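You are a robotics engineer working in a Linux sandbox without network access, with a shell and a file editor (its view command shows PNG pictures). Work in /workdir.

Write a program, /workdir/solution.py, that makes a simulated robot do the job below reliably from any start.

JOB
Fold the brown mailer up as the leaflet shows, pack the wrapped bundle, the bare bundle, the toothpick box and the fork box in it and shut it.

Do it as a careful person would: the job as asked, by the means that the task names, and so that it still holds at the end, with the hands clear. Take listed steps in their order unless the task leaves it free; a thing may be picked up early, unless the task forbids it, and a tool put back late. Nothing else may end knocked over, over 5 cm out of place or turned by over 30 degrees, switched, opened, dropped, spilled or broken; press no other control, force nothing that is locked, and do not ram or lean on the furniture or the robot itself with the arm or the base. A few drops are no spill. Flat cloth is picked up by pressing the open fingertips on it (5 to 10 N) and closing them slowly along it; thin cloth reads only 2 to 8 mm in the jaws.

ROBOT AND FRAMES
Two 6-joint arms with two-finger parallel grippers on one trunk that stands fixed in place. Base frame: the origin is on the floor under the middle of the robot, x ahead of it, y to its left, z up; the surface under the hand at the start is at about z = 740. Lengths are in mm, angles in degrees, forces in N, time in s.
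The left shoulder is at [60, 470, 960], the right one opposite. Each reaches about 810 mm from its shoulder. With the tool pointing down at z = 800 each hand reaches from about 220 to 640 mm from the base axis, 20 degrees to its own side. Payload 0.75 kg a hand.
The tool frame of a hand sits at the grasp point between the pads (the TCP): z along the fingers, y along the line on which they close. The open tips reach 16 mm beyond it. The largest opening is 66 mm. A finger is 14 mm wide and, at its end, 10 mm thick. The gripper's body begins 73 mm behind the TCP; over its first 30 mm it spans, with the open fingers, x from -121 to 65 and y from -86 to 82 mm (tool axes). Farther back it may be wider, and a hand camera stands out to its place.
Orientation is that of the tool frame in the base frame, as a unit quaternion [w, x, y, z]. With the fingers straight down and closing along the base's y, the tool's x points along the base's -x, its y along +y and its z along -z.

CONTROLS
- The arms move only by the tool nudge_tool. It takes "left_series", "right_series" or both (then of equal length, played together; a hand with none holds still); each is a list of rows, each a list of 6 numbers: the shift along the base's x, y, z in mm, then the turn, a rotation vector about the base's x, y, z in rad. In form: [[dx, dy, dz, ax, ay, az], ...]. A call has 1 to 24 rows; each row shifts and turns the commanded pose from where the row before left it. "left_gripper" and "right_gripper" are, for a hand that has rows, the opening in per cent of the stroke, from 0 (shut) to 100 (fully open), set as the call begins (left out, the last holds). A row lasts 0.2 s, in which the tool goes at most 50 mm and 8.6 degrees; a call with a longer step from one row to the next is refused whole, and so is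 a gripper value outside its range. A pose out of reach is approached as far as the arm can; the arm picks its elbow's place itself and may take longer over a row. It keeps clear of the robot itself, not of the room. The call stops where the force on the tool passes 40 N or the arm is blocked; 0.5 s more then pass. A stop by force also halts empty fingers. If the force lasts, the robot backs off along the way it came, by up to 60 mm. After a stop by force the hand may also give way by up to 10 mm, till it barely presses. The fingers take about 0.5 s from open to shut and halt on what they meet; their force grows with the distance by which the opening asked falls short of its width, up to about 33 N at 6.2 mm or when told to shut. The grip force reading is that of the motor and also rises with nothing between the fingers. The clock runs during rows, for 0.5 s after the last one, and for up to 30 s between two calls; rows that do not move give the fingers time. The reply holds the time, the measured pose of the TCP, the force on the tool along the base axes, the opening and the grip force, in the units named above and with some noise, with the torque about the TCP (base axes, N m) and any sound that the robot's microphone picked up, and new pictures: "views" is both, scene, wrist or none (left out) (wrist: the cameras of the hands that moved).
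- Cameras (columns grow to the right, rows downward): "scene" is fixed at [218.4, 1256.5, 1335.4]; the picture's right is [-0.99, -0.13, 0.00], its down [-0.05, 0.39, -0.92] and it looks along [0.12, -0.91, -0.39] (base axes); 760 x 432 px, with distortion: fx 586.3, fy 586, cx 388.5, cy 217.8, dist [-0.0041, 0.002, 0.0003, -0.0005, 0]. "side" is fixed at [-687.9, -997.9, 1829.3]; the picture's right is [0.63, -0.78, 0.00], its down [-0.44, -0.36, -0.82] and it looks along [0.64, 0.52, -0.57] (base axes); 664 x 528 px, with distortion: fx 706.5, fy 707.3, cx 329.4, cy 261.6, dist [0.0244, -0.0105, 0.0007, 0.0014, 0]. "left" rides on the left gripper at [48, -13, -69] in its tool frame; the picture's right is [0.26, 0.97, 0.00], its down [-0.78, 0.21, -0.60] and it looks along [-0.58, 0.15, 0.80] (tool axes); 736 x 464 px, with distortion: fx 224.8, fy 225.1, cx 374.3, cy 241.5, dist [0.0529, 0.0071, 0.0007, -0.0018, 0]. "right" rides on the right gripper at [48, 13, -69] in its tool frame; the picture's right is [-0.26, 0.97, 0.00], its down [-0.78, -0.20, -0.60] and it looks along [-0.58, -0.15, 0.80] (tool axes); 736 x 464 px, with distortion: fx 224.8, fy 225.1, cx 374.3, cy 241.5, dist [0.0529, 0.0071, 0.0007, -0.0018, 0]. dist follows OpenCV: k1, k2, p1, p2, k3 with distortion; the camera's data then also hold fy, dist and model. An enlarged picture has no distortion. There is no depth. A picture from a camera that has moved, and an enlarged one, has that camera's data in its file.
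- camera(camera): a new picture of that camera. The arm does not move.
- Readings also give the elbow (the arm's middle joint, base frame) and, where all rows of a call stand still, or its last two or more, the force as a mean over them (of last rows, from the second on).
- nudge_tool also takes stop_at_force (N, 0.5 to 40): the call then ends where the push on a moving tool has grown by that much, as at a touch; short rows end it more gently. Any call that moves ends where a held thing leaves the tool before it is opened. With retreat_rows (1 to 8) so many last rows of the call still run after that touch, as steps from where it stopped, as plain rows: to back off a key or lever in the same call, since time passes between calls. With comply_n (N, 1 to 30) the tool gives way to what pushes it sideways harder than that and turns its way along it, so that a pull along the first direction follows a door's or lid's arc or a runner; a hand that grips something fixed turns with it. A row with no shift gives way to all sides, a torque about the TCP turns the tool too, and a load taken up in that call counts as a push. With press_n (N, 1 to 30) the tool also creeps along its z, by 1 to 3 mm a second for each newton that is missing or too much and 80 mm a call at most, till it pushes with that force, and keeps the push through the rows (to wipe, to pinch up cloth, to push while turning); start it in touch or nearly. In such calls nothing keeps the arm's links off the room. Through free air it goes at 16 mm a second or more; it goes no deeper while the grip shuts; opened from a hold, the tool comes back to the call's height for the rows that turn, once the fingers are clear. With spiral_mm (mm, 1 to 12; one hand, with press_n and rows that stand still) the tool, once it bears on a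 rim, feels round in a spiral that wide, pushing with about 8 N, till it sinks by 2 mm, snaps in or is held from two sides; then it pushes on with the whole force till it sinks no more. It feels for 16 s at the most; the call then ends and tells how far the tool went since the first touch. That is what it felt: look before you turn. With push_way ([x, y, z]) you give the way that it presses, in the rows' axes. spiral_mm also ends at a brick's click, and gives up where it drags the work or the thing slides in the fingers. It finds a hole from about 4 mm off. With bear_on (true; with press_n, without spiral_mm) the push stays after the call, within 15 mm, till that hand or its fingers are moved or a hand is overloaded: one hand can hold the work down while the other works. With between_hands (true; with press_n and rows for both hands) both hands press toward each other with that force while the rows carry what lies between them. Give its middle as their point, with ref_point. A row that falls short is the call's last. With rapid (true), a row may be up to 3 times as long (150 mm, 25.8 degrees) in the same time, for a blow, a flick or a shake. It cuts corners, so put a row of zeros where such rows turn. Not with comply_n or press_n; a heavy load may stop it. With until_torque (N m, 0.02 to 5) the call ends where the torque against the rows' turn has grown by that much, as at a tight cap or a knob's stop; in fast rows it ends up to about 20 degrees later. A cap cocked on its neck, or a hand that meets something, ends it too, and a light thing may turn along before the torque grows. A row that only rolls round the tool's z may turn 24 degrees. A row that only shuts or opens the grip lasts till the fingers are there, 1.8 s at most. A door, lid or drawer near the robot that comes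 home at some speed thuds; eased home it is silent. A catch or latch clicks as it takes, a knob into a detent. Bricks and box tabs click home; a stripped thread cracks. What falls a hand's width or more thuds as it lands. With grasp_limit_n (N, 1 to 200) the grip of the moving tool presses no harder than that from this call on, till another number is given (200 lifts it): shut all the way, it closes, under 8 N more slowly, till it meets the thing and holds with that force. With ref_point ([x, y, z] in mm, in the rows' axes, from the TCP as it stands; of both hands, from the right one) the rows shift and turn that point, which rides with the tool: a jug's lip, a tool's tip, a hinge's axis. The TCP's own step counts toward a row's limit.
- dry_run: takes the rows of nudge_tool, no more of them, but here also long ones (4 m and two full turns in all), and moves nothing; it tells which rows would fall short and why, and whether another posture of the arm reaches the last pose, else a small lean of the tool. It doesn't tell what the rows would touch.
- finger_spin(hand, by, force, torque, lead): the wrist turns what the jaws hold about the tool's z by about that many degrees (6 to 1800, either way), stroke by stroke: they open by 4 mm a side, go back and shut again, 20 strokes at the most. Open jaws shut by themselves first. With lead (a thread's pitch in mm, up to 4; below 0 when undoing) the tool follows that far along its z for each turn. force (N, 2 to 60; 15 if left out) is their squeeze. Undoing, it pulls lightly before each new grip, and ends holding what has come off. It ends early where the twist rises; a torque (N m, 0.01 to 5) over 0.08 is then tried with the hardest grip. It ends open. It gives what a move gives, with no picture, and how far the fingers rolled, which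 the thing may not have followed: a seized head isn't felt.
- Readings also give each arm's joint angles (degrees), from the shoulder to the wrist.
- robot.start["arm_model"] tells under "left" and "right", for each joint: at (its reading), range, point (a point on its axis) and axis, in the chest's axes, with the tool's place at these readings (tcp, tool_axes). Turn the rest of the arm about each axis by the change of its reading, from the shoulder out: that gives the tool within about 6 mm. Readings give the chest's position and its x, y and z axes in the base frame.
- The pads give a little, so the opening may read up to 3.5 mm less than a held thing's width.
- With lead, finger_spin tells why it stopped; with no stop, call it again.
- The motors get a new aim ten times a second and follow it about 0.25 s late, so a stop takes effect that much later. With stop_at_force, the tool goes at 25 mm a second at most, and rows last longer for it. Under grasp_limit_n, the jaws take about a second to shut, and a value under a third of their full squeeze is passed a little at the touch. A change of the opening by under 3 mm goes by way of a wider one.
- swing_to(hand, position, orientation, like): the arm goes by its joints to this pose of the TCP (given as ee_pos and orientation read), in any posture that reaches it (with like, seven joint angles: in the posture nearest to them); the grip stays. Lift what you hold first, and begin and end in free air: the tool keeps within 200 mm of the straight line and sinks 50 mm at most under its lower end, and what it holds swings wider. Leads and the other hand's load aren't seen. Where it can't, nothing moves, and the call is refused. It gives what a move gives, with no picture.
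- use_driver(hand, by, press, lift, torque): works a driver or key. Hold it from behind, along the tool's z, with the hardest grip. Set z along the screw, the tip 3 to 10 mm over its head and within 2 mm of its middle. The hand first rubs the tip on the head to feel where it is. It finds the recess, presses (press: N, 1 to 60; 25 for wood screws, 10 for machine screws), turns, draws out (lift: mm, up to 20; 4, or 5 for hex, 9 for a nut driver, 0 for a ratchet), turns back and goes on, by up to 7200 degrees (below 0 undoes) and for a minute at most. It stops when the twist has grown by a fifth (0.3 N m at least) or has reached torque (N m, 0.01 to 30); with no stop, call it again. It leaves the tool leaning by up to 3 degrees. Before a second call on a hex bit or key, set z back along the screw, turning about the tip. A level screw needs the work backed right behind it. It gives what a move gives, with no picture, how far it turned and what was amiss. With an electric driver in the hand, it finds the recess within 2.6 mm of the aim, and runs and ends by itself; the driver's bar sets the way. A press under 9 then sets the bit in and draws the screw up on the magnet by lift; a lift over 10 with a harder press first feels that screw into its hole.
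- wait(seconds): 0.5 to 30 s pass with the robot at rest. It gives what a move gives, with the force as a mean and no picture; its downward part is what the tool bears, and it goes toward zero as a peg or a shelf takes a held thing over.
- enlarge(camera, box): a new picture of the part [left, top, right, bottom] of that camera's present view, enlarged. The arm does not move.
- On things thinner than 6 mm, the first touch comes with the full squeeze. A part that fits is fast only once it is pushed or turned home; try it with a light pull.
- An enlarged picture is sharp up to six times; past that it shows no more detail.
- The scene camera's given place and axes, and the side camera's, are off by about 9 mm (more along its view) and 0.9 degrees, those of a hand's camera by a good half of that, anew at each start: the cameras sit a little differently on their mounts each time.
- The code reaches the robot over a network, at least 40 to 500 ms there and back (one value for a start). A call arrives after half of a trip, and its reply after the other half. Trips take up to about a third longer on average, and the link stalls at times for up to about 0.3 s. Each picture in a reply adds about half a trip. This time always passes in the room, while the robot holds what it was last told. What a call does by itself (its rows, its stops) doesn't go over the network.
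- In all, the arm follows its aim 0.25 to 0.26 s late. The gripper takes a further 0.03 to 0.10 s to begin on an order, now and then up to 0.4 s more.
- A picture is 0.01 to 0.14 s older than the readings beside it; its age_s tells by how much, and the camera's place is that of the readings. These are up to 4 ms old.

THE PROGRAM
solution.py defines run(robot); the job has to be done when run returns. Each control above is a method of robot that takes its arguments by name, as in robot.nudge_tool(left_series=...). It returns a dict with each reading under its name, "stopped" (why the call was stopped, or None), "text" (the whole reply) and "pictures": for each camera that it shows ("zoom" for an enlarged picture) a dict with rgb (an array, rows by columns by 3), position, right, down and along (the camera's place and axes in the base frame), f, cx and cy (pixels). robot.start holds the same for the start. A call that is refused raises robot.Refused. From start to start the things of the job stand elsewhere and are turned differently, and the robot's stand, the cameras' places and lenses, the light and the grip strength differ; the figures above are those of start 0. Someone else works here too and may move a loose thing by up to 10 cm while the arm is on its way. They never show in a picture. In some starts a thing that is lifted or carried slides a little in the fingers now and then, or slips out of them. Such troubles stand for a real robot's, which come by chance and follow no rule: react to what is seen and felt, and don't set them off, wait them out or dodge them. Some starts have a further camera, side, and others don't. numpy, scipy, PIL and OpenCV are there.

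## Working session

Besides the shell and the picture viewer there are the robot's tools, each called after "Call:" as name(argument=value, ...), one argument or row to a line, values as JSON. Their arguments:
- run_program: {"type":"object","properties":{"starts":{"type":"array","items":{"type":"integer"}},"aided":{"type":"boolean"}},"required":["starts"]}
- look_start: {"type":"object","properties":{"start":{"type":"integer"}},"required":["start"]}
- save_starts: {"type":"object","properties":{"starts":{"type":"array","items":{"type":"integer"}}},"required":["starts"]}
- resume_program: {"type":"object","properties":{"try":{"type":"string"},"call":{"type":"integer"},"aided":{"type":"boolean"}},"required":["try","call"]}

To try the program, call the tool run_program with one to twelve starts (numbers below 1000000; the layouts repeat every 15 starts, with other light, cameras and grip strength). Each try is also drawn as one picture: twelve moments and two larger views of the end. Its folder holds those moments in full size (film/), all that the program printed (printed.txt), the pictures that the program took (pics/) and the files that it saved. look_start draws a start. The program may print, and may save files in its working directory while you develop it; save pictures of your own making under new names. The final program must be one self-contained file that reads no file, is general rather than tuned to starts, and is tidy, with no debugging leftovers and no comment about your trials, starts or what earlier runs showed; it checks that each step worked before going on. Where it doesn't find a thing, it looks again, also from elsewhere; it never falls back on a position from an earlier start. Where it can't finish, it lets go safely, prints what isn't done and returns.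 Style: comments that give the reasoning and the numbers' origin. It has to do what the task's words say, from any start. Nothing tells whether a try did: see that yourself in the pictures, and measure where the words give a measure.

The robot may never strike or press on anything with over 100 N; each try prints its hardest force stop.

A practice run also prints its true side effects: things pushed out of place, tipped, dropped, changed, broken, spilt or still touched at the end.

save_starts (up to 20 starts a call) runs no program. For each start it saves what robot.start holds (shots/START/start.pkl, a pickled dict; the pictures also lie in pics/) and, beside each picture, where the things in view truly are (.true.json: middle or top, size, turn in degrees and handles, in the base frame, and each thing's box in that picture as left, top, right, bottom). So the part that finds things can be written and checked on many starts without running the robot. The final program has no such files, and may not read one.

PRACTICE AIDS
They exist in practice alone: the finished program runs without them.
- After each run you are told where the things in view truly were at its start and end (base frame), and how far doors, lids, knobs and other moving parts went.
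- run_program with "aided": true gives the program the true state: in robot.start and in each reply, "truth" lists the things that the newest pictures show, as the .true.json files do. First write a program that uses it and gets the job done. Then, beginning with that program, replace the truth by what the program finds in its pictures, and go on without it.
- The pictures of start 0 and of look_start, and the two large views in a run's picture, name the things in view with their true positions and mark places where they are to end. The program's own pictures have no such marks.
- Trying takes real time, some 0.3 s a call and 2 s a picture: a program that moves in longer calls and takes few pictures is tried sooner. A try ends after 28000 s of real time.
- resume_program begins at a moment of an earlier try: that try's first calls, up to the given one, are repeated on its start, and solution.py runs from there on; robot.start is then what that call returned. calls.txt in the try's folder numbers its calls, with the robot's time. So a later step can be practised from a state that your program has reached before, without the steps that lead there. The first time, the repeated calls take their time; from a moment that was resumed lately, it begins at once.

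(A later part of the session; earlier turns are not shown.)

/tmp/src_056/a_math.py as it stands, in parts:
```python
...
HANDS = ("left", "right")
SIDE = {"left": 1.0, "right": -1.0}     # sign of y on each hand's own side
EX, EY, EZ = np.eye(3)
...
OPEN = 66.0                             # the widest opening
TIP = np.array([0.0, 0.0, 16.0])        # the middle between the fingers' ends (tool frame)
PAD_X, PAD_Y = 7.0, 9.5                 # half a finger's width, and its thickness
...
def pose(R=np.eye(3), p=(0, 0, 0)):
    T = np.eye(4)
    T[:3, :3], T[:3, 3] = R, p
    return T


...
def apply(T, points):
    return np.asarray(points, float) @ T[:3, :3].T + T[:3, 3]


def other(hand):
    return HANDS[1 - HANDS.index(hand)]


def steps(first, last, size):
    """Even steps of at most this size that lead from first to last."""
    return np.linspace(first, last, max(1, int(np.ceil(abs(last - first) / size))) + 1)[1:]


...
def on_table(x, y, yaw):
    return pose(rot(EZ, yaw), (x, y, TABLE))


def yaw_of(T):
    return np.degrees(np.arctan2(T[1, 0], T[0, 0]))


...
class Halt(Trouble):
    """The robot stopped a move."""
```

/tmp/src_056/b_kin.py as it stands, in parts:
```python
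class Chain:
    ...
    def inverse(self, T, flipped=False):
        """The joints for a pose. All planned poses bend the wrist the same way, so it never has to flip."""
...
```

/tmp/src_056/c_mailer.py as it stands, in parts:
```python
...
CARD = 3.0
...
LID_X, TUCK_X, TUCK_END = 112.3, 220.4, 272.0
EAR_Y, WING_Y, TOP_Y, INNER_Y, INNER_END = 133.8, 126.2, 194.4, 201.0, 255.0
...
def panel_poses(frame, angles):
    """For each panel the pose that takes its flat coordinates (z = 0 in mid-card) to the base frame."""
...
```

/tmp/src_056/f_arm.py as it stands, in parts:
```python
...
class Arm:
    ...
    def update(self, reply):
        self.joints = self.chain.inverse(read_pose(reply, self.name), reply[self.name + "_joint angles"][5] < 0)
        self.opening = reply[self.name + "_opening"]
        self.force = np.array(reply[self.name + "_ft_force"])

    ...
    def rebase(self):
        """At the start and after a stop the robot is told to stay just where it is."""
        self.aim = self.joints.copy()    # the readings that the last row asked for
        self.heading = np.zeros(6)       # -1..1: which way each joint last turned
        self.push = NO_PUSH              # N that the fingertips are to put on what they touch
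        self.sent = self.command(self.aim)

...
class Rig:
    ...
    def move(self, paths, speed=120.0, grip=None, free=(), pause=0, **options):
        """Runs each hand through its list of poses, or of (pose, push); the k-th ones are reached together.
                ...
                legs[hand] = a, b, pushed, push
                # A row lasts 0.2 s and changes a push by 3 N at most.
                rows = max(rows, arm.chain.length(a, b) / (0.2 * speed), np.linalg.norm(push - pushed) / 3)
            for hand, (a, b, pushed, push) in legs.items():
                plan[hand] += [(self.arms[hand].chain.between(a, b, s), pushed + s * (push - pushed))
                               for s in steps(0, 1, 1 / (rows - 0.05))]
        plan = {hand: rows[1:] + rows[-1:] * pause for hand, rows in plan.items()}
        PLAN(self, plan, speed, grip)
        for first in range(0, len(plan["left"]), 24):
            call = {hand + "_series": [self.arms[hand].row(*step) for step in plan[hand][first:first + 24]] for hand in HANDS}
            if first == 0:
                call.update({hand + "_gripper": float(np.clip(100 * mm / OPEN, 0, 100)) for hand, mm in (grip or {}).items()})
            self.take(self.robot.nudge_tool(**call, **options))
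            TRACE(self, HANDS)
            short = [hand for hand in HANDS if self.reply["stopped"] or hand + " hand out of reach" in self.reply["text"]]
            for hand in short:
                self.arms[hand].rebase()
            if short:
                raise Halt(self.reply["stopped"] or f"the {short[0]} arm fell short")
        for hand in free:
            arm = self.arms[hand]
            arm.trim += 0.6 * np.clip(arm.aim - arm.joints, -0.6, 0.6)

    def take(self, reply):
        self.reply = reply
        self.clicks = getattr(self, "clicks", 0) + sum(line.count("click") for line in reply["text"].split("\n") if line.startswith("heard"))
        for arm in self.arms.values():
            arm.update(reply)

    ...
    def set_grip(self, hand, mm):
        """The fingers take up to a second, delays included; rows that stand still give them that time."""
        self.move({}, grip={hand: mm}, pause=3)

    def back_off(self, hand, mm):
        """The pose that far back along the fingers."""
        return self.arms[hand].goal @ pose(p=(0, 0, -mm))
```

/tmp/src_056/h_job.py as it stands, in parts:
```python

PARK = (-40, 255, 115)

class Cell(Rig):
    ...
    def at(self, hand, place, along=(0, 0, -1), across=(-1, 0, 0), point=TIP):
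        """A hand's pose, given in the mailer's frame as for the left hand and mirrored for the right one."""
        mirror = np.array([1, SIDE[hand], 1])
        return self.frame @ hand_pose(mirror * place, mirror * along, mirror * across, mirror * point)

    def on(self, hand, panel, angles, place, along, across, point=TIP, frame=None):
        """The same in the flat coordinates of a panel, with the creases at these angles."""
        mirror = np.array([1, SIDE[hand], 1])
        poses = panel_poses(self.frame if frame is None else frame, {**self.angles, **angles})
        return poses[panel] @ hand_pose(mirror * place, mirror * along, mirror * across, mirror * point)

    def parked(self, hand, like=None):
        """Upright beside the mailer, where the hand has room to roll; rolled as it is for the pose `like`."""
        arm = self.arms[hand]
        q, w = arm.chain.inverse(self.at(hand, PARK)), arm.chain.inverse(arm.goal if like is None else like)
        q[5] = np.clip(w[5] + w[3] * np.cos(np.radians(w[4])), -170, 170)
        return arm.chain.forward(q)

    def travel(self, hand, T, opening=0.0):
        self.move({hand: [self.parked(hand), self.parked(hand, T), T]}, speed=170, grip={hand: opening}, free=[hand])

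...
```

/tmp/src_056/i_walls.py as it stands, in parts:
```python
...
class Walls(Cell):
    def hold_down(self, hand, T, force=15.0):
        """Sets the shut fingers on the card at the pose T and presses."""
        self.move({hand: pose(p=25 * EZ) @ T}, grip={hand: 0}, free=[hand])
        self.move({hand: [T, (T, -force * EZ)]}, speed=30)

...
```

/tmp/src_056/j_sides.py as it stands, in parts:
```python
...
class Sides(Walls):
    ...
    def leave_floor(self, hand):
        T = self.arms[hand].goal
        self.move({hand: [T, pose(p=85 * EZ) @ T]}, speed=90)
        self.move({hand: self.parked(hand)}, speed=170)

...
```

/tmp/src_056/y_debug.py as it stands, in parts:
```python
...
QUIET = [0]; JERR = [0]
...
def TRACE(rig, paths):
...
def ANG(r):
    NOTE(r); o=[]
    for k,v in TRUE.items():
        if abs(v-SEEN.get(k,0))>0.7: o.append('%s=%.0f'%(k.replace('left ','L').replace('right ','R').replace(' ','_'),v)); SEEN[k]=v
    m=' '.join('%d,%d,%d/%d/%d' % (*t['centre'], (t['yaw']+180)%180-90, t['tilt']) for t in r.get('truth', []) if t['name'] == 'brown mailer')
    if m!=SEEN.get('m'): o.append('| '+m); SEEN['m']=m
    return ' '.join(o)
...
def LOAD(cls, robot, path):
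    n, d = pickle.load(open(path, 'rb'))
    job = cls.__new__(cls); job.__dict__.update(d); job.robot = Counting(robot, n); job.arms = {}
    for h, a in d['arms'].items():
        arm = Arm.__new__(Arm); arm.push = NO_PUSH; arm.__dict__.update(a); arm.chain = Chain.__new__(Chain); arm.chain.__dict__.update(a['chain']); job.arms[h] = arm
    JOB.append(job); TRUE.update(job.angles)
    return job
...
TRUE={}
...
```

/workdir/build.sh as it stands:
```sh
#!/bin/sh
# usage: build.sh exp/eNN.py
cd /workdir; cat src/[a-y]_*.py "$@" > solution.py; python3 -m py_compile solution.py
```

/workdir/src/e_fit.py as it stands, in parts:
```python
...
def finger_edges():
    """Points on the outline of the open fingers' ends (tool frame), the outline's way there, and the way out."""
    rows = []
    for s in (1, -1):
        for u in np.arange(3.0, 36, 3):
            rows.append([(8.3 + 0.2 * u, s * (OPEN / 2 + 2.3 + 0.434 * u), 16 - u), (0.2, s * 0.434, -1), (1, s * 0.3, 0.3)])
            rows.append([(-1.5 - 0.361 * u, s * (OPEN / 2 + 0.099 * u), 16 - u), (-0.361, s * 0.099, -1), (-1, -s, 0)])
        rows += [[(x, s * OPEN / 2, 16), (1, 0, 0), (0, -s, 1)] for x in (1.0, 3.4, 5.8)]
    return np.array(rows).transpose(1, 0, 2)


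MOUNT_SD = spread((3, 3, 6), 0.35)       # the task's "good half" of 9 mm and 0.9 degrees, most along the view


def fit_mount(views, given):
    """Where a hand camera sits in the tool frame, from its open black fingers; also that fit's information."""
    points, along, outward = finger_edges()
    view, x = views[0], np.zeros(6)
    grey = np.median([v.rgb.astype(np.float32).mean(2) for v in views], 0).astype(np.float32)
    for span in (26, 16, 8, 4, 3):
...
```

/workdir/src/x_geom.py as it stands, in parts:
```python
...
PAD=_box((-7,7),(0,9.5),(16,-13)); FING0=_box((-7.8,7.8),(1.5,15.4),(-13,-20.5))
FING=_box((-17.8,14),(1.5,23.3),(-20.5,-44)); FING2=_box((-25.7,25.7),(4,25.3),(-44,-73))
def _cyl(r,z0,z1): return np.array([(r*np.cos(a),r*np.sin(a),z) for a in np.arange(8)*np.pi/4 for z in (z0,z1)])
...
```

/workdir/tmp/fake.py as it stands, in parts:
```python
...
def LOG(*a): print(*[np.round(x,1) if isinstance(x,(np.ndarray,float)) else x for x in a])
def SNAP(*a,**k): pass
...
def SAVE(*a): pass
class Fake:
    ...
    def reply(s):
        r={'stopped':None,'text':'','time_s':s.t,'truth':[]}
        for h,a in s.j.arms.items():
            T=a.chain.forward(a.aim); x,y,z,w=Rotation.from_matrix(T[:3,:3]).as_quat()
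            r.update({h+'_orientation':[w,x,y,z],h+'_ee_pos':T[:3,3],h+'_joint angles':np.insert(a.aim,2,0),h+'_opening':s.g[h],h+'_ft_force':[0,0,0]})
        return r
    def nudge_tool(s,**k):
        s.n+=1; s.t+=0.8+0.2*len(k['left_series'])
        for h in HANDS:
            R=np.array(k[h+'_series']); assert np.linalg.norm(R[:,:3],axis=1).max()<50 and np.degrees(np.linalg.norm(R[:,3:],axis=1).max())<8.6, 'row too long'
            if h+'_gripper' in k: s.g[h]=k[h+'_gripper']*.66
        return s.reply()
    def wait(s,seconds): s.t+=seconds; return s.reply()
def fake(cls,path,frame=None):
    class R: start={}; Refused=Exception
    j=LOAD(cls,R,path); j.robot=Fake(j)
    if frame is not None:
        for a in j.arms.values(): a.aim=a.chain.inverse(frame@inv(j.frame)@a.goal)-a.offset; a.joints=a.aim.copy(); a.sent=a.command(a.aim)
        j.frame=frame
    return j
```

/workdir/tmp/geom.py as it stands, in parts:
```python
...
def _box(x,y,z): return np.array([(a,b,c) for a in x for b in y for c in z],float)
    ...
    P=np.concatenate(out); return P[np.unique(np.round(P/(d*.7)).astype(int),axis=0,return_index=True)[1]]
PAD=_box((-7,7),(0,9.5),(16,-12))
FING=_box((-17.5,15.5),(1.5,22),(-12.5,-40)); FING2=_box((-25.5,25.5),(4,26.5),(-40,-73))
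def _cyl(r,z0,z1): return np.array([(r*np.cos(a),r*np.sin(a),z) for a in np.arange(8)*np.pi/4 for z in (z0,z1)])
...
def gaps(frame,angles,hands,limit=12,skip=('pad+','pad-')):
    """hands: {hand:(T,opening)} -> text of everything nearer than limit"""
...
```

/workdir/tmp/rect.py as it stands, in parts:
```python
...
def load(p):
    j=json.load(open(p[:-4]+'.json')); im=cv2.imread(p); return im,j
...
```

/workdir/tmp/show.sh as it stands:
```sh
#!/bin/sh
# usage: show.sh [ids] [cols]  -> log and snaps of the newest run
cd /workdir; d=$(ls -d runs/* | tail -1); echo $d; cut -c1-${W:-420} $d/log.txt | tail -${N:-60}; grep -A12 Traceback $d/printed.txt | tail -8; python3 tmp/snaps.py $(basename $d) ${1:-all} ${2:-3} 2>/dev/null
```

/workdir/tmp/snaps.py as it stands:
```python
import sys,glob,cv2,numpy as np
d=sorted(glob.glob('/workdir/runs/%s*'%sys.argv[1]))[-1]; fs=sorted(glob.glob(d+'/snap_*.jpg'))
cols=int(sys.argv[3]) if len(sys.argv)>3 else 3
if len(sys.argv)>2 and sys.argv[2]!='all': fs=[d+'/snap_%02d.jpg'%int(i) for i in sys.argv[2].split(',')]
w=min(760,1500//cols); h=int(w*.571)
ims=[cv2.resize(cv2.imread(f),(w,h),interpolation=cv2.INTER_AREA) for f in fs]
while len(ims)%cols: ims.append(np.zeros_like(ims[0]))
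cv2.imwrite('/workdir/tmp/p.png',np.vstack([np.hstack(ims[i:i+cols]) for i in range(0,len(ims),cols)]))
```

View /workdir/runs/056_start4/film/11_699s.png

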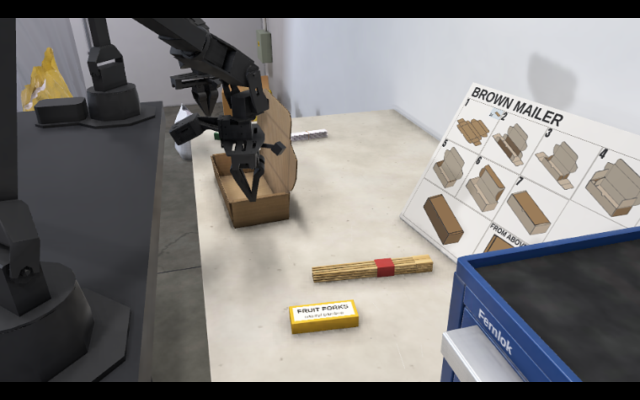

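```bash
cd /workdir; tail -12 runs/056_start4/log.txt | cut -c1-300; python3 - <<'E'
exec(open('/workdir/tmp/geom.py').read())
n,d=pickle.load(open('runs/056_start4/ck_Eleft.pkl','rb'))
print({k:round(v) for k,v in d['angles'].items()}); print(d['frame'][:3,3],yaw_of(d['frame']))
for t in d['reply']['truth']: print(str(t)[:420])
E
```

```text
12 [-24.3 129.4 60.5] [-3 -11 22] Ltop=82 Linner=85
7 [-23.9 127.5 60.1] [-4 -12 22] Ltop=77 Linner=92 | 361,56,741/4/0
2 [-24.6 124.6 59.6] [-3 -12 21] Ltop=75 Linner=96 | 361,57,741/4/0
-2 [-24.5 123.0 59.2] [-5 -12 23] Ltop=73 Linner=100
-6 [-24.2 122.8 59.0] [-5 -11 22] Louter=90 Ltop=70 Linner=106
-9 [-24.9 122.8 58.7] [-4 -12 22] Linner=109
  NEAR shut_side:lean_on:984 #189 L rail/lid 6@3/4
  SOUND #189 heard: click, click
-12 [-25.1 121.9 56.4] [-4 -12 20] Ltop=85 Linner=95
PEEK moved [0.1 1.7] -0.4 front=84 back=84 Ltop=84 | 362,58,741/4/0
CHECKPOINT Eleft call 195 real 360
SNAP 2 done  L [-2.2 1.5 -0.7] op0.2 R [0.3 0.4 -0.7] op0.1
{'front': 84, 'back': 84, 'lid': 1, 'tuck': -1, 'left front ear': 89, 'left back ear': 89, 'left wing': 0, 'left outer': 90, 'left top': 84, 'left inner': 95, 'right front ear': 89, 'right back ear': 89, 'right wing': 0, 'right outer': 90, 'right top': 79, 'right inner': 100}
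[362.33  58.   740.  ] 3.972544022284356
{'name': 'brown mailer', 'centre': [362.0, 58.0, 741.0], 'size': [274.0, 111.0, 3.0], 'yaw': -86.0, 'tilt': 0, 'foot_top_z': [740.0, 743.0]}
{'name': 'wrapped bundle', 'centre': [522.0, 399.0, 750.0], 'size': [26.0, 240.0, 20.0], 'yaw': -84.0, 'tilt': 0, 'foot_top_z': [740.0, 760.0]}
{'name': 'brown mailer inside', 'top': [366.0, 58.0, 743.0], 'size': [230.0, 84.0], 'yaw': -86.0}
{'name': 'bare bundle', 'centre': [526.0, -305.0, 750.0], 'size': [25.0, 205.0, 20.0], 'yaw': -96.0, 'tilt': 0, 'foot_top_z': [740.0, 760.0]}
{'name': 'toothpick box', 'centre': [355.0, 471.0, 750.0], 'size': [72.0, 40.0, 20.0], 'yaw': -35.0, 'tilt': 0, 'foot_top_z': [740.0, 760.0]}
{'name': 'fork box', 'centre': [414.0, -402.0, 750.0], 'size': [98.0, 40.0, 20.0], 'yaw': -6.0, 'tilt': 0, 'foot_top_z': [740.0, 760.0]}
{'name': 'brown mailer left wall top', 'centre': [353.0, 192.0, 799.0], 'moves': 'turns', 'axis': [1.0, 0.07, 0.0], 'pivot': [353.0, 196.0, 798.0], 'now': 84.5, 'shut_open': [90.0, 0.0]}
{'name': 'brown mailer right wall top', 'centre': [371.0, -76.0, 799.0], 'moves': 'turns', 'axis': [-1.0, -0.07, 0.0], 'pivot': [372.0, -79.0, 799.0], 'now': 79.0, 'shut_open': [90.0, 0.0]}
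{'name': 'brown mailer right lid wing', 'centre': [438.0, -84.0, 853.0], 'handles': [[440.0, -103.0, 864.0]], 'moves': 'turns', 'axis': [-0.09, -0.01, -1.0], 'pivot': [436.0, -63.0, 850.0], 'now': 0.2, 'shut_open': [90.0, 0.0]}
{'name': 'brown mailer left lid wing', 'centre': [418.0, 209.0, 853.0], 'handles': [[417.0, 228.0, 864.0]], 'moves': 'turns', 'axis': [0.09, 0.01, 1.0], 'pivot': [419.0, 188.0, 850.0], 'now': 0.1, 'shut_open': [90.0, 0.0]}
{'name': 'brown mailer left front ear', 'centre': [319.0, 190.0, 771.0], 'handles': [[338.0, 191.0, 769.0]], 'moves': 'turns', 'axis': [0.1, 0.01, -1.0], 'pivot': [295.0, 188.0, 771.0], 'now': 89.4, 'shut_open': [90.0, 0.0]}
{'name': 'brown mailer right front ear', 'centre': [338.0, -78.0, 771.0], 'handles': [[357.0, -77.0, 769.0]], 'moves': 'turns', 'axis': [-0.1, -0.01, 1.0], 'pivot': [313.0, -79.0, 771.0], 'now': 89.4, 'shut_open': [90.0, 0.0]}
{'name': 'brown mailer left outer wall', 'centre': [353.0, 195.0, 770.0], 'moves': 'turns', 'axis': [1.0, 0.07, 0.0], 'pivot': [353.0, 195.0, 741.0], 'now': 89.5, 'shut_open': [90.0, 0.0]}
{'name': 'brown mailer right outer wall', 'centre': [372.0, -79.0, 770.0], 'moves': 'turns', 'axis': [-1.0, -0.07, 0.0], 'pivot': [372.0, -79.0, 741.0], 'now': 89.6, 'shut_open': [90.0, 0.0]}
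{'name': 'brown mailer left inner wall', 'centre': [353.0, 188.0, 771.0], 'handles': [[353.0, 188.0, 751.0]], 'moves': 'turns', 'axis': [1.0, 0.07, 0.0], 'pivot': [353.0, 189.0, 799.0], 'now': 94.7, 'shut_open': [90.0, 0.0]}
{'name': 'brown mailer right inner wall', 'centre': [371.0, -72.0, 772.0], 'handles': [[371.0, -71.0, 752.0]], 'moves': 'turns', 'axis': [-1.0, -0.07, 0.0], 'pivot': [371.0, -73.0, 800.0], 'now': 100.1, 'shut_open': [90.0, 0.0]}
```

```bash
cd /workdir; python3 - <<'E'
s=open('tmp/geom.py').read()
s=s.replace("PAD=_box((-7,7),(0,9.5),(16,-12))","PAD=_box((-7,7),(0,9.5),(16,-20.5))").replace("FING=_box((-17.5,15.5),(1.5,22),(-12.5,-40)); FING2=_box((-25.5,25.5),(4,26.5),(-40,-73))","FING=_box((-17.8,14),(1.5,23.3),(-20.5,-44)); FING2=_box((-25.7,25.7),(4,25.3),(-44,-73))")
open('tmp/geom.py','w').write(s)
E
cat > src/k_lid.py <<'E'


class Lid(Sides):
    def hold_front(self, hand):
        """Holds the floor down in the strip along the front wall that the packed things leave free."""
        T = self.at(hand, (-33, -10, CARD), across=EX)
        self.travel(hand, pose(p=85 * EZ) @ T)
        self.hold_down(hand, T, 22.0)

    def tuck_grip(self, hand, angle, back=0.0):
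        return self.on(hand, "tuck", {"tuck": angle}, (TUCK_X + 33 + back, 92 + back, 0), (-1, -1, 0), (1, -1, 0))

    def fold_tuck(self, hand):
        rest = self.angles["tuck"]
        self.travel(hand, self.tuck_grip(hand, rest, 45), 50)
        self.move({hand: self.tuck_grip(hand, rest)}, speed=60)
        self.set_grip(hand, 0)
        LOG("pinch", self.arms[hand].opening, ANG(self.reply))
        self.move({hand: [self.tuck_grip(hand, a) for a in steps(rest, 108, 7)]}, speed=50)
        SNAP(self, "tuck", (0, 0, 110), 520)
        self.wait(12)
        self.move({hand: [self.tuck_grip(hand, a) for a in steps(108, 62, 8)]}, speed=50)
        self.set_grip(hand, 40)
        self.move({hand: self.tuck_grip(hand, 62, 45)}, speed=90)

    def wing_finger(self, hand, angle, gap=0.0):
        """The shut fingers' end against a wing's outer face, and the push that turns the wing."""
        load = np.interp(angle, (0, 15, 45, 90, 135), (0, 1, 0.8, 0.2, -0.3))
        angles = {**self.angles, f"{hand} wing": angle, "lid": self.angles["lid"] + 8 * load,
                  "back": self.angles["back"] + 6 * max(load, 0)}
        wing = panel_poses(self.frame, angles)[f"{hand} wing"]
        R = self.at(hand, (0, 0, 0), (np.interp(angle, (0, 135), (-0.35, 0.4)), -1, -0.3), EZ)[:3, :3]
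        stout = np.abs(wing[:3, 2] @ R[:, :2]) @ (PAD_X, PAD_Y)
        place = apply(wing, (176, SIDE[hand] * (WING_Y + 36), -CARD / 2 - stout - gap))
        return pose(R, place - R @ TIP), wing[:3, 2] * np.interp(angle, (0, 15, 135), (0, 5, 3))

    def fold_wing(self, hand):
        first = self.wing_finger(hand, 0, 14)[0]
        self.move({hand: [pose(p=(0, 0, 40)) @ first @ pose(p=(0, 0, -60)), first]}, grip={hand: 0}, free=[hand])
        for a, b in ((0, 30), (30, 60), (60, 90), (90, 135)):
            self.move({hand: [self.wing_finger(hand, c) for c in steps(a, b, 10)]}, speed=40)
            LOG(hand, "wing", b, ANG(self.reply))
        SNAP(self, "wing", (0, 0, 110), 520)
        self.wait(12)
        self.move({hand: [self.wing_finger(hand, a)[0] for a in steps(135, 70, 13)]}, speed=50)
        self.move({hand: self.back_off(hand, 60)}, speed=90)
E
cat > tmp/t30.py <<'E'
exec(open('/workdir/tmp/fake.py').read())
for y in (20,60):
    j=fake(Lid,'/workdir/runs/056_start4/ck_Eleft.pkl',on_table(362,y,4))
    for hand in HANDS:
        o=other(hand); H=j.at(o,(-33,-10,CARD),across=EX)
        print(y,hand,'holder q',np.round(CH[o].inverse(H)))
        if hand=='left':
          for a,b in ((0,45),(0,0),(35,0),(70,0),(108,0),(62,45)):
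            T=j.tuck_grip(hand,a,b); print('tuck',a,b,np.round(CH[hand].inverse(T)),gaps(j.frame,{**j.angles,'tuck':a},{hand:(T,3 if b==0 else 45),o:(H,0)}))
        for a in (0,30,60,90,135):
            T=j.wing_finger(hand,a)[0]; print('wing',a,np.round(CH[hand].inverse(T)),gaps(j.frame,{**j.angles,'tuck':60,hand+' wing':a},{hand:(T,0),o:(H,0)}))
E
python3 tmp/t30.py
```

```text
20 left holder q [  62.   58.   53.    0.   69. -122.]
tuck 0 45 [23. 12. 98. 49. 60. 97.] L:  | R: LIMIT 12 q=[  62   58   53    0   69 -122]
tuck 0 0 [28. 19. 98. 52. 53. 95.] L:  | R: LIMIT 12 q=[  62   58   53    0   69 -122]
tuck 35 0 [ 38.   7. 120.  84.  17.  44.] L:  | R: LIMIT 12 q=[  62   58   53    0   69 -122]
tuck 70 0 [  49.   13.  135. -173.   41.  -76.] L: LIMIT 2 q=[  49   13  135 -173   41  -76] | R: LIMIT 12 q=[  62   58   53    0   69 -122]
tuck 108 0 [  51.   38.  134. -171.   91. -101.] L: LIMIT 4 q=[  51   38  134 -171   91 -101], rail/left top 3 | R: LIMIT 12 q=[  62   58   53    0   69 -122] | hands cube/rail 23
tuck 62 45 [  47.   -3.  144. -178.   28.  -67.] L: LIMIT -3 q=[  47   -3  144 -178   28  -67] | R: LIMIT 12 q=[  62   58   53    0   69 -122]
wing 0 [ 11.  40. 100.  77.  81.  40.] L:  | R: LIMIT 12 q=[  62   58   53    0   69 -122]
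wing 30 [ 13.  32. 118.  87.  73.  31.] L:  | R: LIMIT 12 q=[  62   58   53    0   69 -122]
wing 60 [ 17.  29. 127. 101.  67.  25.] L:  | R: LIMIT 12 q=[  62   58   53    0   69 -122]
wing 90 [ 23.  26. 132. 118.  62.  20.] L:  | R: LIMIT 12 q=[  62   58   53    0   69 -122]
wing 135 [ 33.  26. 134. 143.  58.  13.] L:  | R: LIMIT 12 q=[  62   58   53    0   69 -122]
20 right holder q [  60.   51.   67.    0.   62. -116.]
wing 0 [17. 49. 81. 74. 85. 50.] R:  | L: 
wing 30 [ 18.  39. 102.  82.  75.  40.] R:  | L: 
wing 60 [ 21.  34. 113.  94.  67.  34.] R:  | L: 
wing 90 [ 26.  31. 119. 109.  61.  29.] R:  | L: 
wing 135 [ 34.  30. 122. 132.  54.  21.] R:  | L: 
60 left holder q [  63.   72.   26.    0.   83. -121.]
tuck 0 45 [ 17.  10. 102.  49.  64.  92.] L:  | R: LIMIT -2 q=[  63   72   26    0   83 -121]
tuck 0 0 [ 23.  16. 102.  53.  55.  90.] L:  | R: LIMIT -2 q=[  63   72   26    0   83 -121]
tuck 35 0 [ 33.   4. 125.  85.  21.  38.] L:  | R: LIMIT -2 q=[  63   72   26    0   83 -121]
tuck 70 0 [ 43.  10. 141. 179.  44. -71.] L: LIMIT -4 q=[ 43  10 141 179  44 -71] | R: LIMIT -2 q=[  63   72   26    0   83 -121]
tuck 108 0 [  45.   37.  139. -177.   96. -100.] L: LIMIT -2 q=[  45   37  139 -177   96 -100], rail/left top 3 | R: LIMIT -2 q=[  63   72   26    0   83 -121] | hands cube/rail 23
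tuck 62 45 [ 39.  -8. 149. 167.  29. -57.] L: LIMIT 8 q=[ 39  -8 149 167  29 -57] | R: LIMIT -2 q=[  63   72   26    0   83 -121]
wing 0 [  6.  40. 101.  73.  84.  38.] L:  | R: LIMIT -2 q=[  63   72   26    0   83 -121]
wing 30 [  7.  32. 119.  82.  76.  30.] L:  | R: LIMIT -2 q=[  63   72   26    0   83 -121]
wing 60 [ 10.  28. 129.  95.  70.  24.] L:  | R: LIMIT -2 q=[  63   72   26    0   83 -121]
wing 90 [ 15.  25. 135. 111.  65.  20.] L:  | R: LIMIT -2 q=[  63   72   26    0   83 -121]
wing 135 [ 25.  24. 138. 136.  61.  13.] L:  | R: LIMIT -2 q=[  63   72   26    0   83 -121]
60 right holder q [  57.   45.   80.    0.   55. -119.]
wing 0 [21. 51. 77. 76. 82. 53.] R:  | L: 
wing 30 [23. 41. 99. 85. 72. 43.] R:  | L: 
wing 60 [ 26.  36. 109.  98.  64.  37.] R:  | L: 
wing 90 [ 31.  33. 114. 112.  57.  31.] R:  | L: 
wing 135 [ 39.  33. 116. 136.  50.  22.] R:  | L: 
```

```bash
cd /workdir; python3 - <<'E'
s=open('src/k_lid.py').read()
s=s.replace("(TUCK_X + 33 + back, 92 + back, 0), (-1, -1, 0), (1, -1, 0))","(TUCK_X + 27 + 0.25 * back, 97 + back, 0), (-0.25, -1, 0), EX)")
s=s.replace("self.at(hand, (-33, -10, CARD), across=EX)","self.at(hand, (-33, 0, CARD), (0.03, -0.2, -1), EX)")
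open('src/k_lid.py','w').write(s)
s=open('tmp/t30.py').read()
s=s.replace("j.at(o,(-33,-10,CARD),across=EX)","j.at(o,(-33,0,CARD),(0.03,-0.2,-1),EX)").replace("for a in (0,30,60,90,135)","for a in (0,135)")
open('tmp/t30.py','w').write(s)
E
python3 tmp/t30.py
```

```text
20 left holder q [  59.   49.   74.    7.   48. -129.]
tuck 0 45 [ 15.  21. 116.  93.  68.  49.] L:  | R: fing2+/front 0
tuck 0 0 [ 21.  25. 112.  98.  64.  49.] L:  | R: fing2+/front 0
tuck 35 0 [ 25.  22. 122. 113.  60.   3.] L:  | R: fing2+/front 0
tuck 70 0 [ 27.  25. 129. 129.  66. -45.] L:  | R: fing2+/front 0
tuck 108 0 [ 28.  34. 128. 135.  81. -90.] L:  | R: fing2+/front 0
tuck 62 45 [ 20.  19. 134. 120.  68. -35.] L:  | R: fing2+/front 0
wing 0 [ 11.  40. 100.  77.  81.  40.] L:  | R: fing2+/front 0
wing 135 [ 33.  26. 134. 143.  58.  13.] L:  | R: fing2+/front 0
20 right holder q [  58.   43.   85.    6.   42. -122.]
wing 0 [17. 49. 81. 74. 85. 50.] R:  | L: fing2-/front 0
wing 135 [ 34.  30. 122. 132.  54.  21.] R:  | L: fing2-/front 0
60 left holder q [  61.   56.   59.    6.   55. -125.]
tuck 0 45 [  9.  20. 118.  89.  72.  48.] L:  | R: fing2+/front 0
tuck 0 0 [ 15.  24. 116.  94.  68.  47.] L:  | R: fing2+/front 0
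tuck 35 0 [ 18.  20. 126. 108.  64.   2.] L:  | R: fing2+/front 0
tuck 70 0 [ 21.  23. 132. 123.  70. -45.] L:  | R: fing2+/front 0
tuck 108 0 [ 21.  33. 131. 128.  84. -91.] L:  | R: fing2+/front 0
tuck 62 45 [ 12.  18. 137. 113.  71. -35.] L:  | R: fing2+/front 0
wing 0 [  6.  40. 101.  73.  84.  38.] L:  | R: fing2+/front 0
wing 135 [ 25.  24. 138. 136.  61.  13.] L:  | R: fing2+/front 0
60 right holder q [  55.   38.   95.    7.   37. -126.]
wing 0 [21. 51. 77. 76. 82. 53.] R:  | L: fing2-/front 0
wing 135 [ 39.  33. 116. 136.  50.  22.] R:  | L: fing2-/front 0
```

```bash
cd /workdir; sed -i 's/(0.03, -0.2, -1), EX)/(-0.06, -0.2, -1), EX)/' src/k_lid.py; cat > exp/e25.py <<'E'


def go(robot):
    j=LOAD(Lid,robot,'/workdir/runs/056_start4/ck_Eleft.pkl'); QUIET[0]=1; ANG(robot.start)
    j.hold_front('right')
    j.fold_tuck('left'); PEEK(j); j.angles['tuck']=TRUE['tuck']
    j.fold_wing('left'); PEEK(j)
    j.move({'left':j.parked('left')}); j.leave_floor('right'); PEEK(j); SAVE(j,'Fleft')
    j.hold_front('left')
    j.fold_wing('right'); PEEK(j)
    j.move({'right':j.parked('right')}); j.leave_floor('left'); PEEK(j); SAVE(j,'Fright')
    SNAP(j,'done',(0,0,110),520)
E
./build.sh exp/e25.py; cat > /tmp/f.py <<'E'
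exec(open('/workdir/tmp/fake.py').read())
def PEEK(*a): pass
j=fake(Lid,'/workdir/runs/056_start4/ck_Eleft.pkl')
j.hold_front('right'); j.fold_tuck('left'); TRUE['tuck']=j.angles['tuck']=60; j.fold_wing('left'); TRUE['left wing']=j.angles['left wing']=80
j.move({'left':j.parked('left')}); j.leave_floor('right'); j.hold_front('left'); j.fold_wing('right'); j.move({'right':j.parked('right')}); j.leave_floor('left')
E
python3 /tmp/f.py
```

```text
pinch 0.0 front=84 back=84 tuck=-1 Lfront_ear=89 Lback_ear=89 Louter=90 Ltop=84 Linner=95 Rfront_ear=89 Rback_ear=89 Router=90 Rtop=79 Rinner=100 | 
left wing 30 tuck=60
left wing 60 
left wing 90 
left wing 135 
  NEAR <module>:leave_floor:15 #22 R cube/tuck 0@12/13Traceback (most recent call last):
  File "/tmp/f.py", line 5, in <module>
    j.move({'left':j.parked('left')}); j.leave_floor('right'); j.hold_front('left'); j.fold_wing('right'); j.move({'right':j.parked('right')}); j.leave_floor('left')
                                       ~~~~~~~~~~~~~^^^^^^^^^
  File "/workdir/src/j_sides.py", line 15, in leave_floor
    self.move({hand: [T, pose(p=85 * EZ) @ T]}, speed=90)
    ~~~~~~~~~^^^^^^^^^^^^^^^^^^^^^^^^^^^^^^^^^^^^^^^^^^^^
  File "/workdir/src/f_arm.py", line 121, in move
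    self.take(self.robot.nudge_tool(**call, **options))
              ~~~~~~~~~~~~~~~~~~~~~^^^^^^^^^^^^^^^^^^^
  File "<string>", line 19, in nudge_tool
AssertionError: row too long
```

```bash
cd /workdir; sed -i "s/, 'row too long'/, ('row too long',h,np.round(R,2))/" tmp/fake.py; python3 /tmp/f.py 2>&1 | tail -22
```

```text
    j.move({'left':j.parked('left')}); j.leave_floor('right'); j.hold_front('left'); j.fold_wing('right'); j.move({'right':j.parked('right')}); j.leave_floor('left')
                                       ~~~~~~~~~~~~~^^^^^^^^^
  File "/workdir/src/j_sides.py", line 15, in leave_floor
    self.move({hand: [T, pose(p=85 * EZ) @ T]}, speed=90)
    ~~~~~~~~~^^^^^^^^^^^^^^^^^^^^^^^^^^^^^^^^^^^^^^^^^^^^
  File "/workdir/src/f_arm.py", line 121, in move
    self.take(self.robot.nudge_tool(**call, **options))
              ~~~~~~~~~~~~~~~~~~~~~^^^^^^^^^^^^^^^^^^^
  File "<string>", line 19, in nudge_tool
AssertionError: ('row too long', 'right', array([[ 1.78,  3.64,  6.47,  0.01, -0.01, -0.  ],
       [ 1.74,  3.57,  6.54,  0.01, -0.01, -0.  ],
       [ 1.48,  3.09,  5.35,  0.01, -0.01, -0.  ],
       [ 1.22,  2.6 ,  4.01,  0.01, -0.  , -0.  ],
       [ 0.61,  1.47,  2.86,  0.01, -0.  , -0.  ],
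       [ 0.55,  1.35,  2.75,  0.01, -0.  , -0.  ],
       [ 0.54,  1.34,  2.76,  0.01, -0.  , -0.  ],
       [ 0.54,  1.32,  2.77,  0.01, -0.  , -0.  ],
       [ 5.79,  9.  , 49.45,  0.04, -0.03, -0.01],
       [ 0.32, -1.03, 17.21, -0.  , -0.  , -0.  ],
       [-0.22, -0.97, 17.02, -0.  , -0.  , -0.  ],
       [-0.32, -0.95, 17.01,  0.  , -0.  , -0.  ],
       [-0.41, -0.94, 17.  ,  0.  , -0.  , -0.  ]]))
```

```bash
cd /workdir; python3 - <<'E'
s=open('src/f_arm.py').read()
a=s.index('        for first in range(0, len(plan["left"]), 24):'); b=s.index('        for hand in free:')
s=s[:a]+'''        rows = []
        for step in zip(plan["left"], plan["right"]):
            row = np.array([self.arms[hand].row(*aim) for hand, aim in zip(HANDS, step)])
            # Where joints turn back, the allowance for friction can carry a row past its limits (50 mm, 0.15 rad).
            parts = int(max(np.linalg.norm(row[:, :3], axis=1).max() / 49, np.linalg.norm(row[:, 3:], axis=1).max() / 0.147)) + 1
            rows += [row / parts] * parts
        for first in range(0, len(rows), 24):
            call = {hand + "_series": np.array(rows[first:first + 24])[:, k].tolist() for k, hand in enumerate(HANDS)}
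            if first == 0:
                call.update({hand + "_gripper": float(np.clip(100 * mm / OPEN, 0, 100)) for hand, mm in (grip or {}).items()})
            self.take(self.robot.nudge_tool(**call, **options))
            TRACE(self, HANDS)
            if self.reply["stopped"] or "hand out of reach" in self.reply["text"]:
                for arm in self.arms.values():
                    arm.rebase()
                raise Halt(self.reply["stopped"] or "an arm fell short")
'''+s[b:]
open('src/f_arm.py','w').write(s)
s=open('src/k_lid.py').read()
s=s.replace('''    def tuck_grip(''','''    def leave_front(self, hand):
        """Up and out over the front wall, so that the camera stays clear of the folded tuck."""
        T = self.arms[hand].goal
        self.move({hand: [T] + [pose(p=self.frame[:3, :3] @ shift) @ T for shift in ((0, 0, 45), (-8, 0, 66), (-45, 0, 80))]}, speed=90)
        self.move({hand: self.parked(hand)}, speed=170)

    def tuck_grip(''',1)
s=s.replace('''        self.travel(hand, pose(p=85 * EZ) @ T)
        self.hold_down''','''        self.travel(hand, pose(p=self.frame[:3, :3] @ (-45, 0, 80)) @ T)
        self.move({hand: [pose(p=self.frame[:3, :3] @ shift) @ T for shift in ((-8, 0, 66), (0, 0, 50))]}, speed=90)
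        self.hold_down''')
open('src/k_lid.py','w').write(s)
s=open('src/h_job.py').read()
s=s.replace("PARK = (-40, 255, 115)","PARK = (-50, 255, 115)")
open('src/h_job.py','w').write(s)
E
sed -i 's/leave_floor/leave_front/g' /tmp/f.py exp/e25.py; python3 /tmp/f.py 2>&1 | tail -22; ./build.sh exp/e25.py
```

```text
pinch 0.0 front=84 back=84 tuck=-1 Lfront_ear=89 Lback_ear=89 Louter=90 Ltop=84 Linner=95 Rfront_ear=89 Rback_ear=89 Router=90 Rtop=79 Rinner=100 | 
left wing 30 tuck=60
left wing 60 
left wing 90 
left wing 135 
right wing 30 Lwing=80
right wing 60 
right wing 90 
right wing 135 
```

Call:
resume_program(
  try="056_start4",
  call=195,
  aided=true,
)

```text
start 4: the program ran to its end; ended at 881 s after 48 calls; force stops 0; side effects: none; picture: runs/057_start4/film.png
truly, at the start (base frame, mm): brown mailer middle [379.0, 57.0, 741.0], turned -99.0 degrees; wrapped bundle middle [453.0, 365.0, 750.0], turned -85.0 degrees; brown mailer inside top [383.0, 56.0, 743.0], turned -99.0 degrees; bare bundle middle [526.0, -305.0, 750.0], turned -96.0 degrees; toothpick box middle [355.0, 471.0, 750.0], turned -35.0 degrees; fork box middle [414.0, -402.0, 750.0], turned -6.0 degrees; brown mailer right wall top middle [347.0, -138.0, 741.0], turned to 0.0 degrees (shut 90.0, open 0.0); brown mailer right inner wall middle [342.0, -169.0, 741.0], turned to 0.0 degrees (shut 90.0, open 0.0); brown mailer right outer wall middle [352.0, -107.0, 741.0], turned to 0.0 degrees (shut 90.0, open 0.0); brown mailer left front ear middle [323.0, 226.0, 741.0], turned to -0.0 degrees (shut 90.0, open 0.0); brown mailer left outer wall middle [406.0, 221.0, 741.0], turned to 0.0 degrees (shut 90.0, open 0.0); brown mailer right front ear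 middle [272.0, -86.0, 741.0], turned to -0.0 degrees (shut 90.0, open 0.0); brown mailer left wall top middle [411.0, 252.0, 741.0], turned to 0.0 degrees (shut 90.0, open 0.0); brown mailer left inner wall middle [416.0, 283.0, 741.0], turned to 0.0 degrees (shut 90.0, open 0.0); brown mailer right back ear middle [435.0, -113.0, 741.0], turned to 0.0 degrees (shut 90.0, open 0.0); brown mailer left back ear middle [486.0, 200.0, 741.0], turned to 0.0 degrees (shut 90.0, open 0.0)
truly, at the end (base frame, mm): brown mailer middle [361.0, 57.0, 741.0], turned -86.0 degrees; wrapped bundle middle [522.0, 399.0, 750.0], turned -84.0 degrees; brown mailer inside top [365.0, 57.0, 743.0], turned -86.0 degrees; bare bundle middle [526.0, -305.0, 750.0], turned -96.0 degrees; toothpick box middle [355.0, 471.0, 750.0], turned -35.0 degrees; fork box middle [414.0, -402.0, 750.0], turned -6.0 degrees; brown mailer left wall top middle [352.0, 191.0, 799.0], turned to 86.8 degrees (shut 90.0, open 0.0); brown mailer right wall top middle [370.0, -77.0, 799.0], turned to 78.7 degrees (shut 90.0, open 0.0); brown mailer left front ear middle [318.0, 189.0, 771.0], turned to 89.4 degrees (shut 90.0, open 0.0); brown mailer right front ear middle [336.0, -79.0, 771.0], turned to 89.4 degrees (shut 90.0, open 0.0); brown mailer right lid wing middle [418.0, -71.0, 855.0], turned to 73.2 degrees (shut 90.0, open 0.0); brown mailer left lid wing middle [400.0, 191.0, 855.0], turned to 76.6 degrees (shut 90.0, open 0.0); brown mailer left outer wall middle [351.0, 194.0, 770.0], turned to 89.5 degrees (shut 90.0, open 0.0); brown mailer right outer wall middle [370.0, -80.0, 770.0], turned to 89.6 degrees (shut 90.0, open 0.0); brown mailer left inner wall middle [352.0, 187.0, 771.0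], turned to 92.5 degrees (shut 90.0, open 0.0); brown mailer right inner wall middle [369.0, -73.0, 772.0], turned to 100.5 degrees (shut 90.0, open 0.0)
truly, parts that move: brown mailer right wall top turns from 90 (shut) to 0 (open) degrees: 0 at the start, 0 to 80.8 on the way, 78.7 at the end; brown mailer right inner wall turns from 90 (shut) to 0 (open) degrees: 0 at the start, 0 to 111.5 on the way, 100.5 at the end; brown mailer right outer wall turns from 90 (shut) to 0 (open) degrees: 0 at the start, 0 to 89.9 on the way, 89.6 at the end; brown mailer left front ear turns from 90 (shut) to 0 (open) degrees: -0 at the start, -0 to 89.5 on the way, 89.4 at the end; brown mailer left outer wall turns from 90 (shut) to 0 (open) degrees: 0 at the start, 0 to 89.7 on the way, 89.5 at the end; brown mailer right front ear turns from 90 (shut) to 0 (open) degrees: -0 at the start, -0 to 100.3 on the way, 89.4 at the end; brown mailer left wall top turns from 90 (shut) to 0 (open) degrees: 0 at the start, -0.1 to 93 on the way, 86.8 at the end; brown mailer left inner wall turns from 90 (shut) to 0 (open) degrees: 0 at the start, 0 to 108.1 on the way, 92.5 at the end
```

```bash
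cd /workdir; sh tmp/show.sh all 2
```

```text
runs/057_start4
pinch 2.00 lid=2 tuck=-2 | 362,58,741/4/0
SNAP 1 tuck lid=3 tuck=104 | 362,57,741/4/0 L [-2.2 -2.0 0.4] op1.8 R [0.5 -0.3 2.3] op0.1
PEEK moved [-0.5 -1.0] -0.1 lid=1 tuck=59
left wing 30 back=87 Lwing=49
left wing 60 Lwing=67
left wing 90 Lwing=93
left wing 135 back=85 lid=-4 Lwing=130
SNAP 2 wing  L [2.2 -1.2 0.9] op0.0 R [0.0 -0.7 2.4] op0.1
PEEK moved [-0.2 -0.8] -0.1 lid=-0 Lwing=77 | 362,56,741/4/0
PEEK moved [-0.5 -0.2] 0.2 | 361,56,741/4/0
CHECKPOINT Fleft call 223 real 395
right wing 30 back=87 lid=5 Rwing=46 Rtop=79 Rinner=100
right wing 60 lid=4 Rwing=64 | 361,57,741/4/0
right wing 90 Rwing=90
right wing 135 back=84 lid=-4 Rwing=124
SNAP 3 wing  L [0.3 1.0 0.5] op0.0 R [0.8 -0.7 0.4] op0.1
PEEK moved [-0.5 1.1] -0.1 lid=-0 Rwing=73
PEEK moved [-0.1 -0.0] 0.1 
CHECKPOINT Fright call 242 real 477
SNAP 4 done  L [-2.7 -1.1 -2.0] op0.0 R [-0.3 -0.2 -1.8] op0.1
```

View /workdir/tmp/p.png

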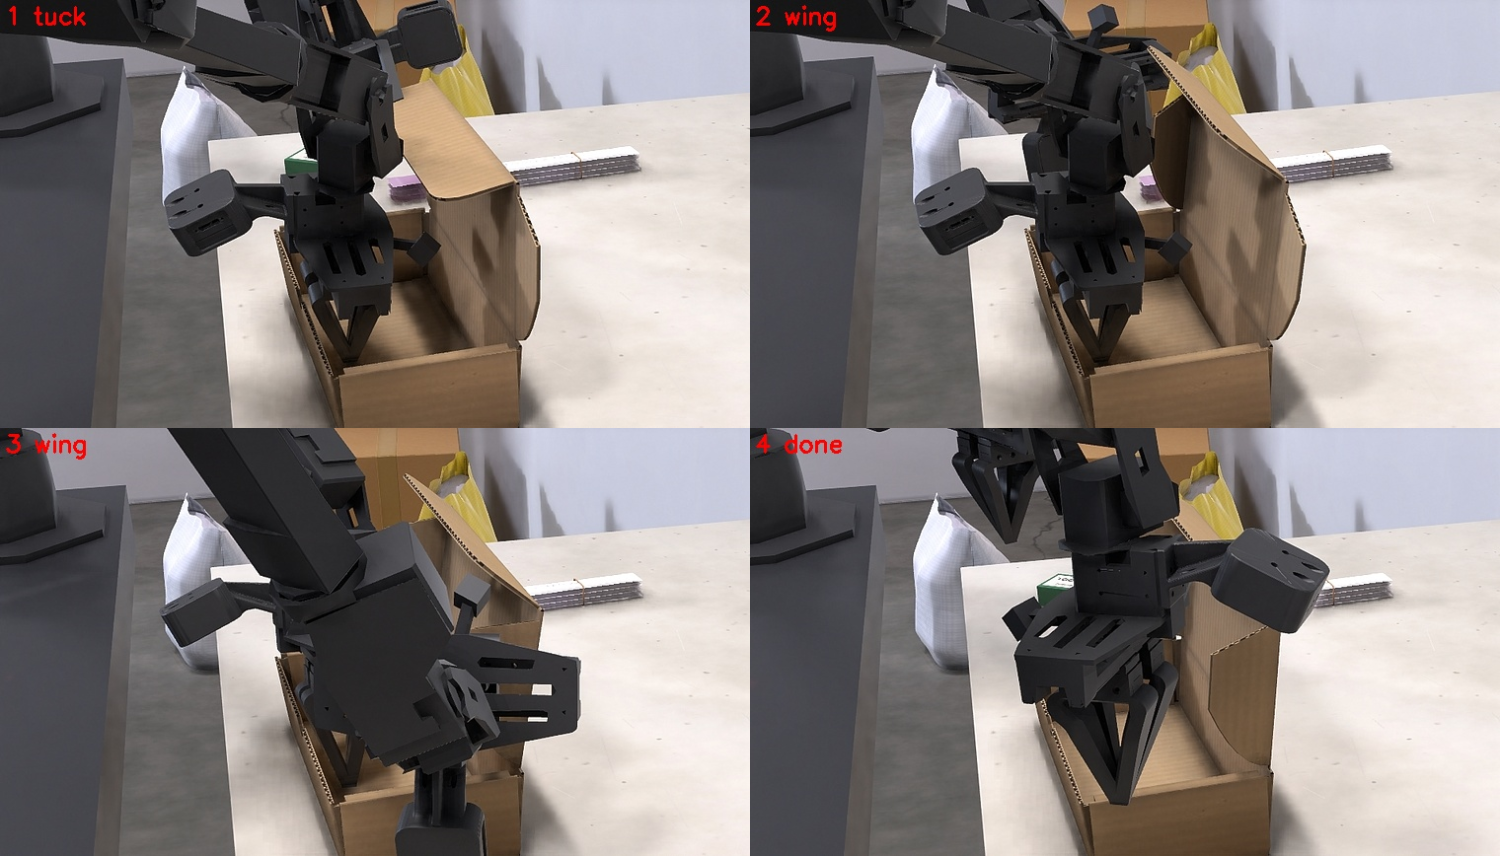

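```bash
cd /workdir; ls -t tmp/*.py | head -6; cat tmp/t23.py; cat tmp/t22.py
```

```text
tmp/fake.py
tmp/t30.py
tmp/geom.py
tmp/t23.py
tmp/t22.py
tmp/t21.py
exec(open('/workdir/tmp/fake.py').read())
for y in (-15,60):
  j=fake(Sides,'/workdir/runs/037_start4/ck_D.pkl',on_table(361,y,4))
  j.hold_floor('left',75); j.raise_side('right'); j.roll_side('right')
exec(open('/workdir/tmp/geom.py').read())
SK=[]
F=on_table(360,20,4); W={'front':77,'back':76}
def ear_finger(F,W,hand,wall,e,along,across,r=36,h=22):
    # finger tip just outside the ear's outer face
    P=panel_poses(F,{**W,hand+' '+wall+' ear':e}); s=-1 if wall=='front' else 1
    p=apply(P[hand+' '+wall+' ear'],(s*(55.5+h),SIDE[hand]*(EAR_Y+r),-10.5)); m=np.array([1,SIDE[hand],1])
    return hand_pose(p,F[:3,:3]@(m*along),F[:3,:3]@(m*across))
for wall,along,across in (('front',(0,-0.15,-1),(-1,0,0)),('front',(0,-0.3,-1),(0,-1,0)),('back',(0,-0.6,-1),(0,-1,0)),('back',(0.3,-0.6,-1),(0,-1,0)),('back',(0.3,-0.6,-1),(1,0,0)),('back',(0.2,-1,-1),(1,0,0)),('back',(0.2,-1,-1),(0,0,1))):
    print(wall,along,across)
    for e in (0,30,60,90,115,135):
        A={**W,'left '+wall+' ear':e}; T=ear_finger(F,W,'left',wall,e,along,across)
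        print('   ',e,np.round(apply(inv(F),tip_of(T))),g2(F,A,{'left':(T,0)},10))
```

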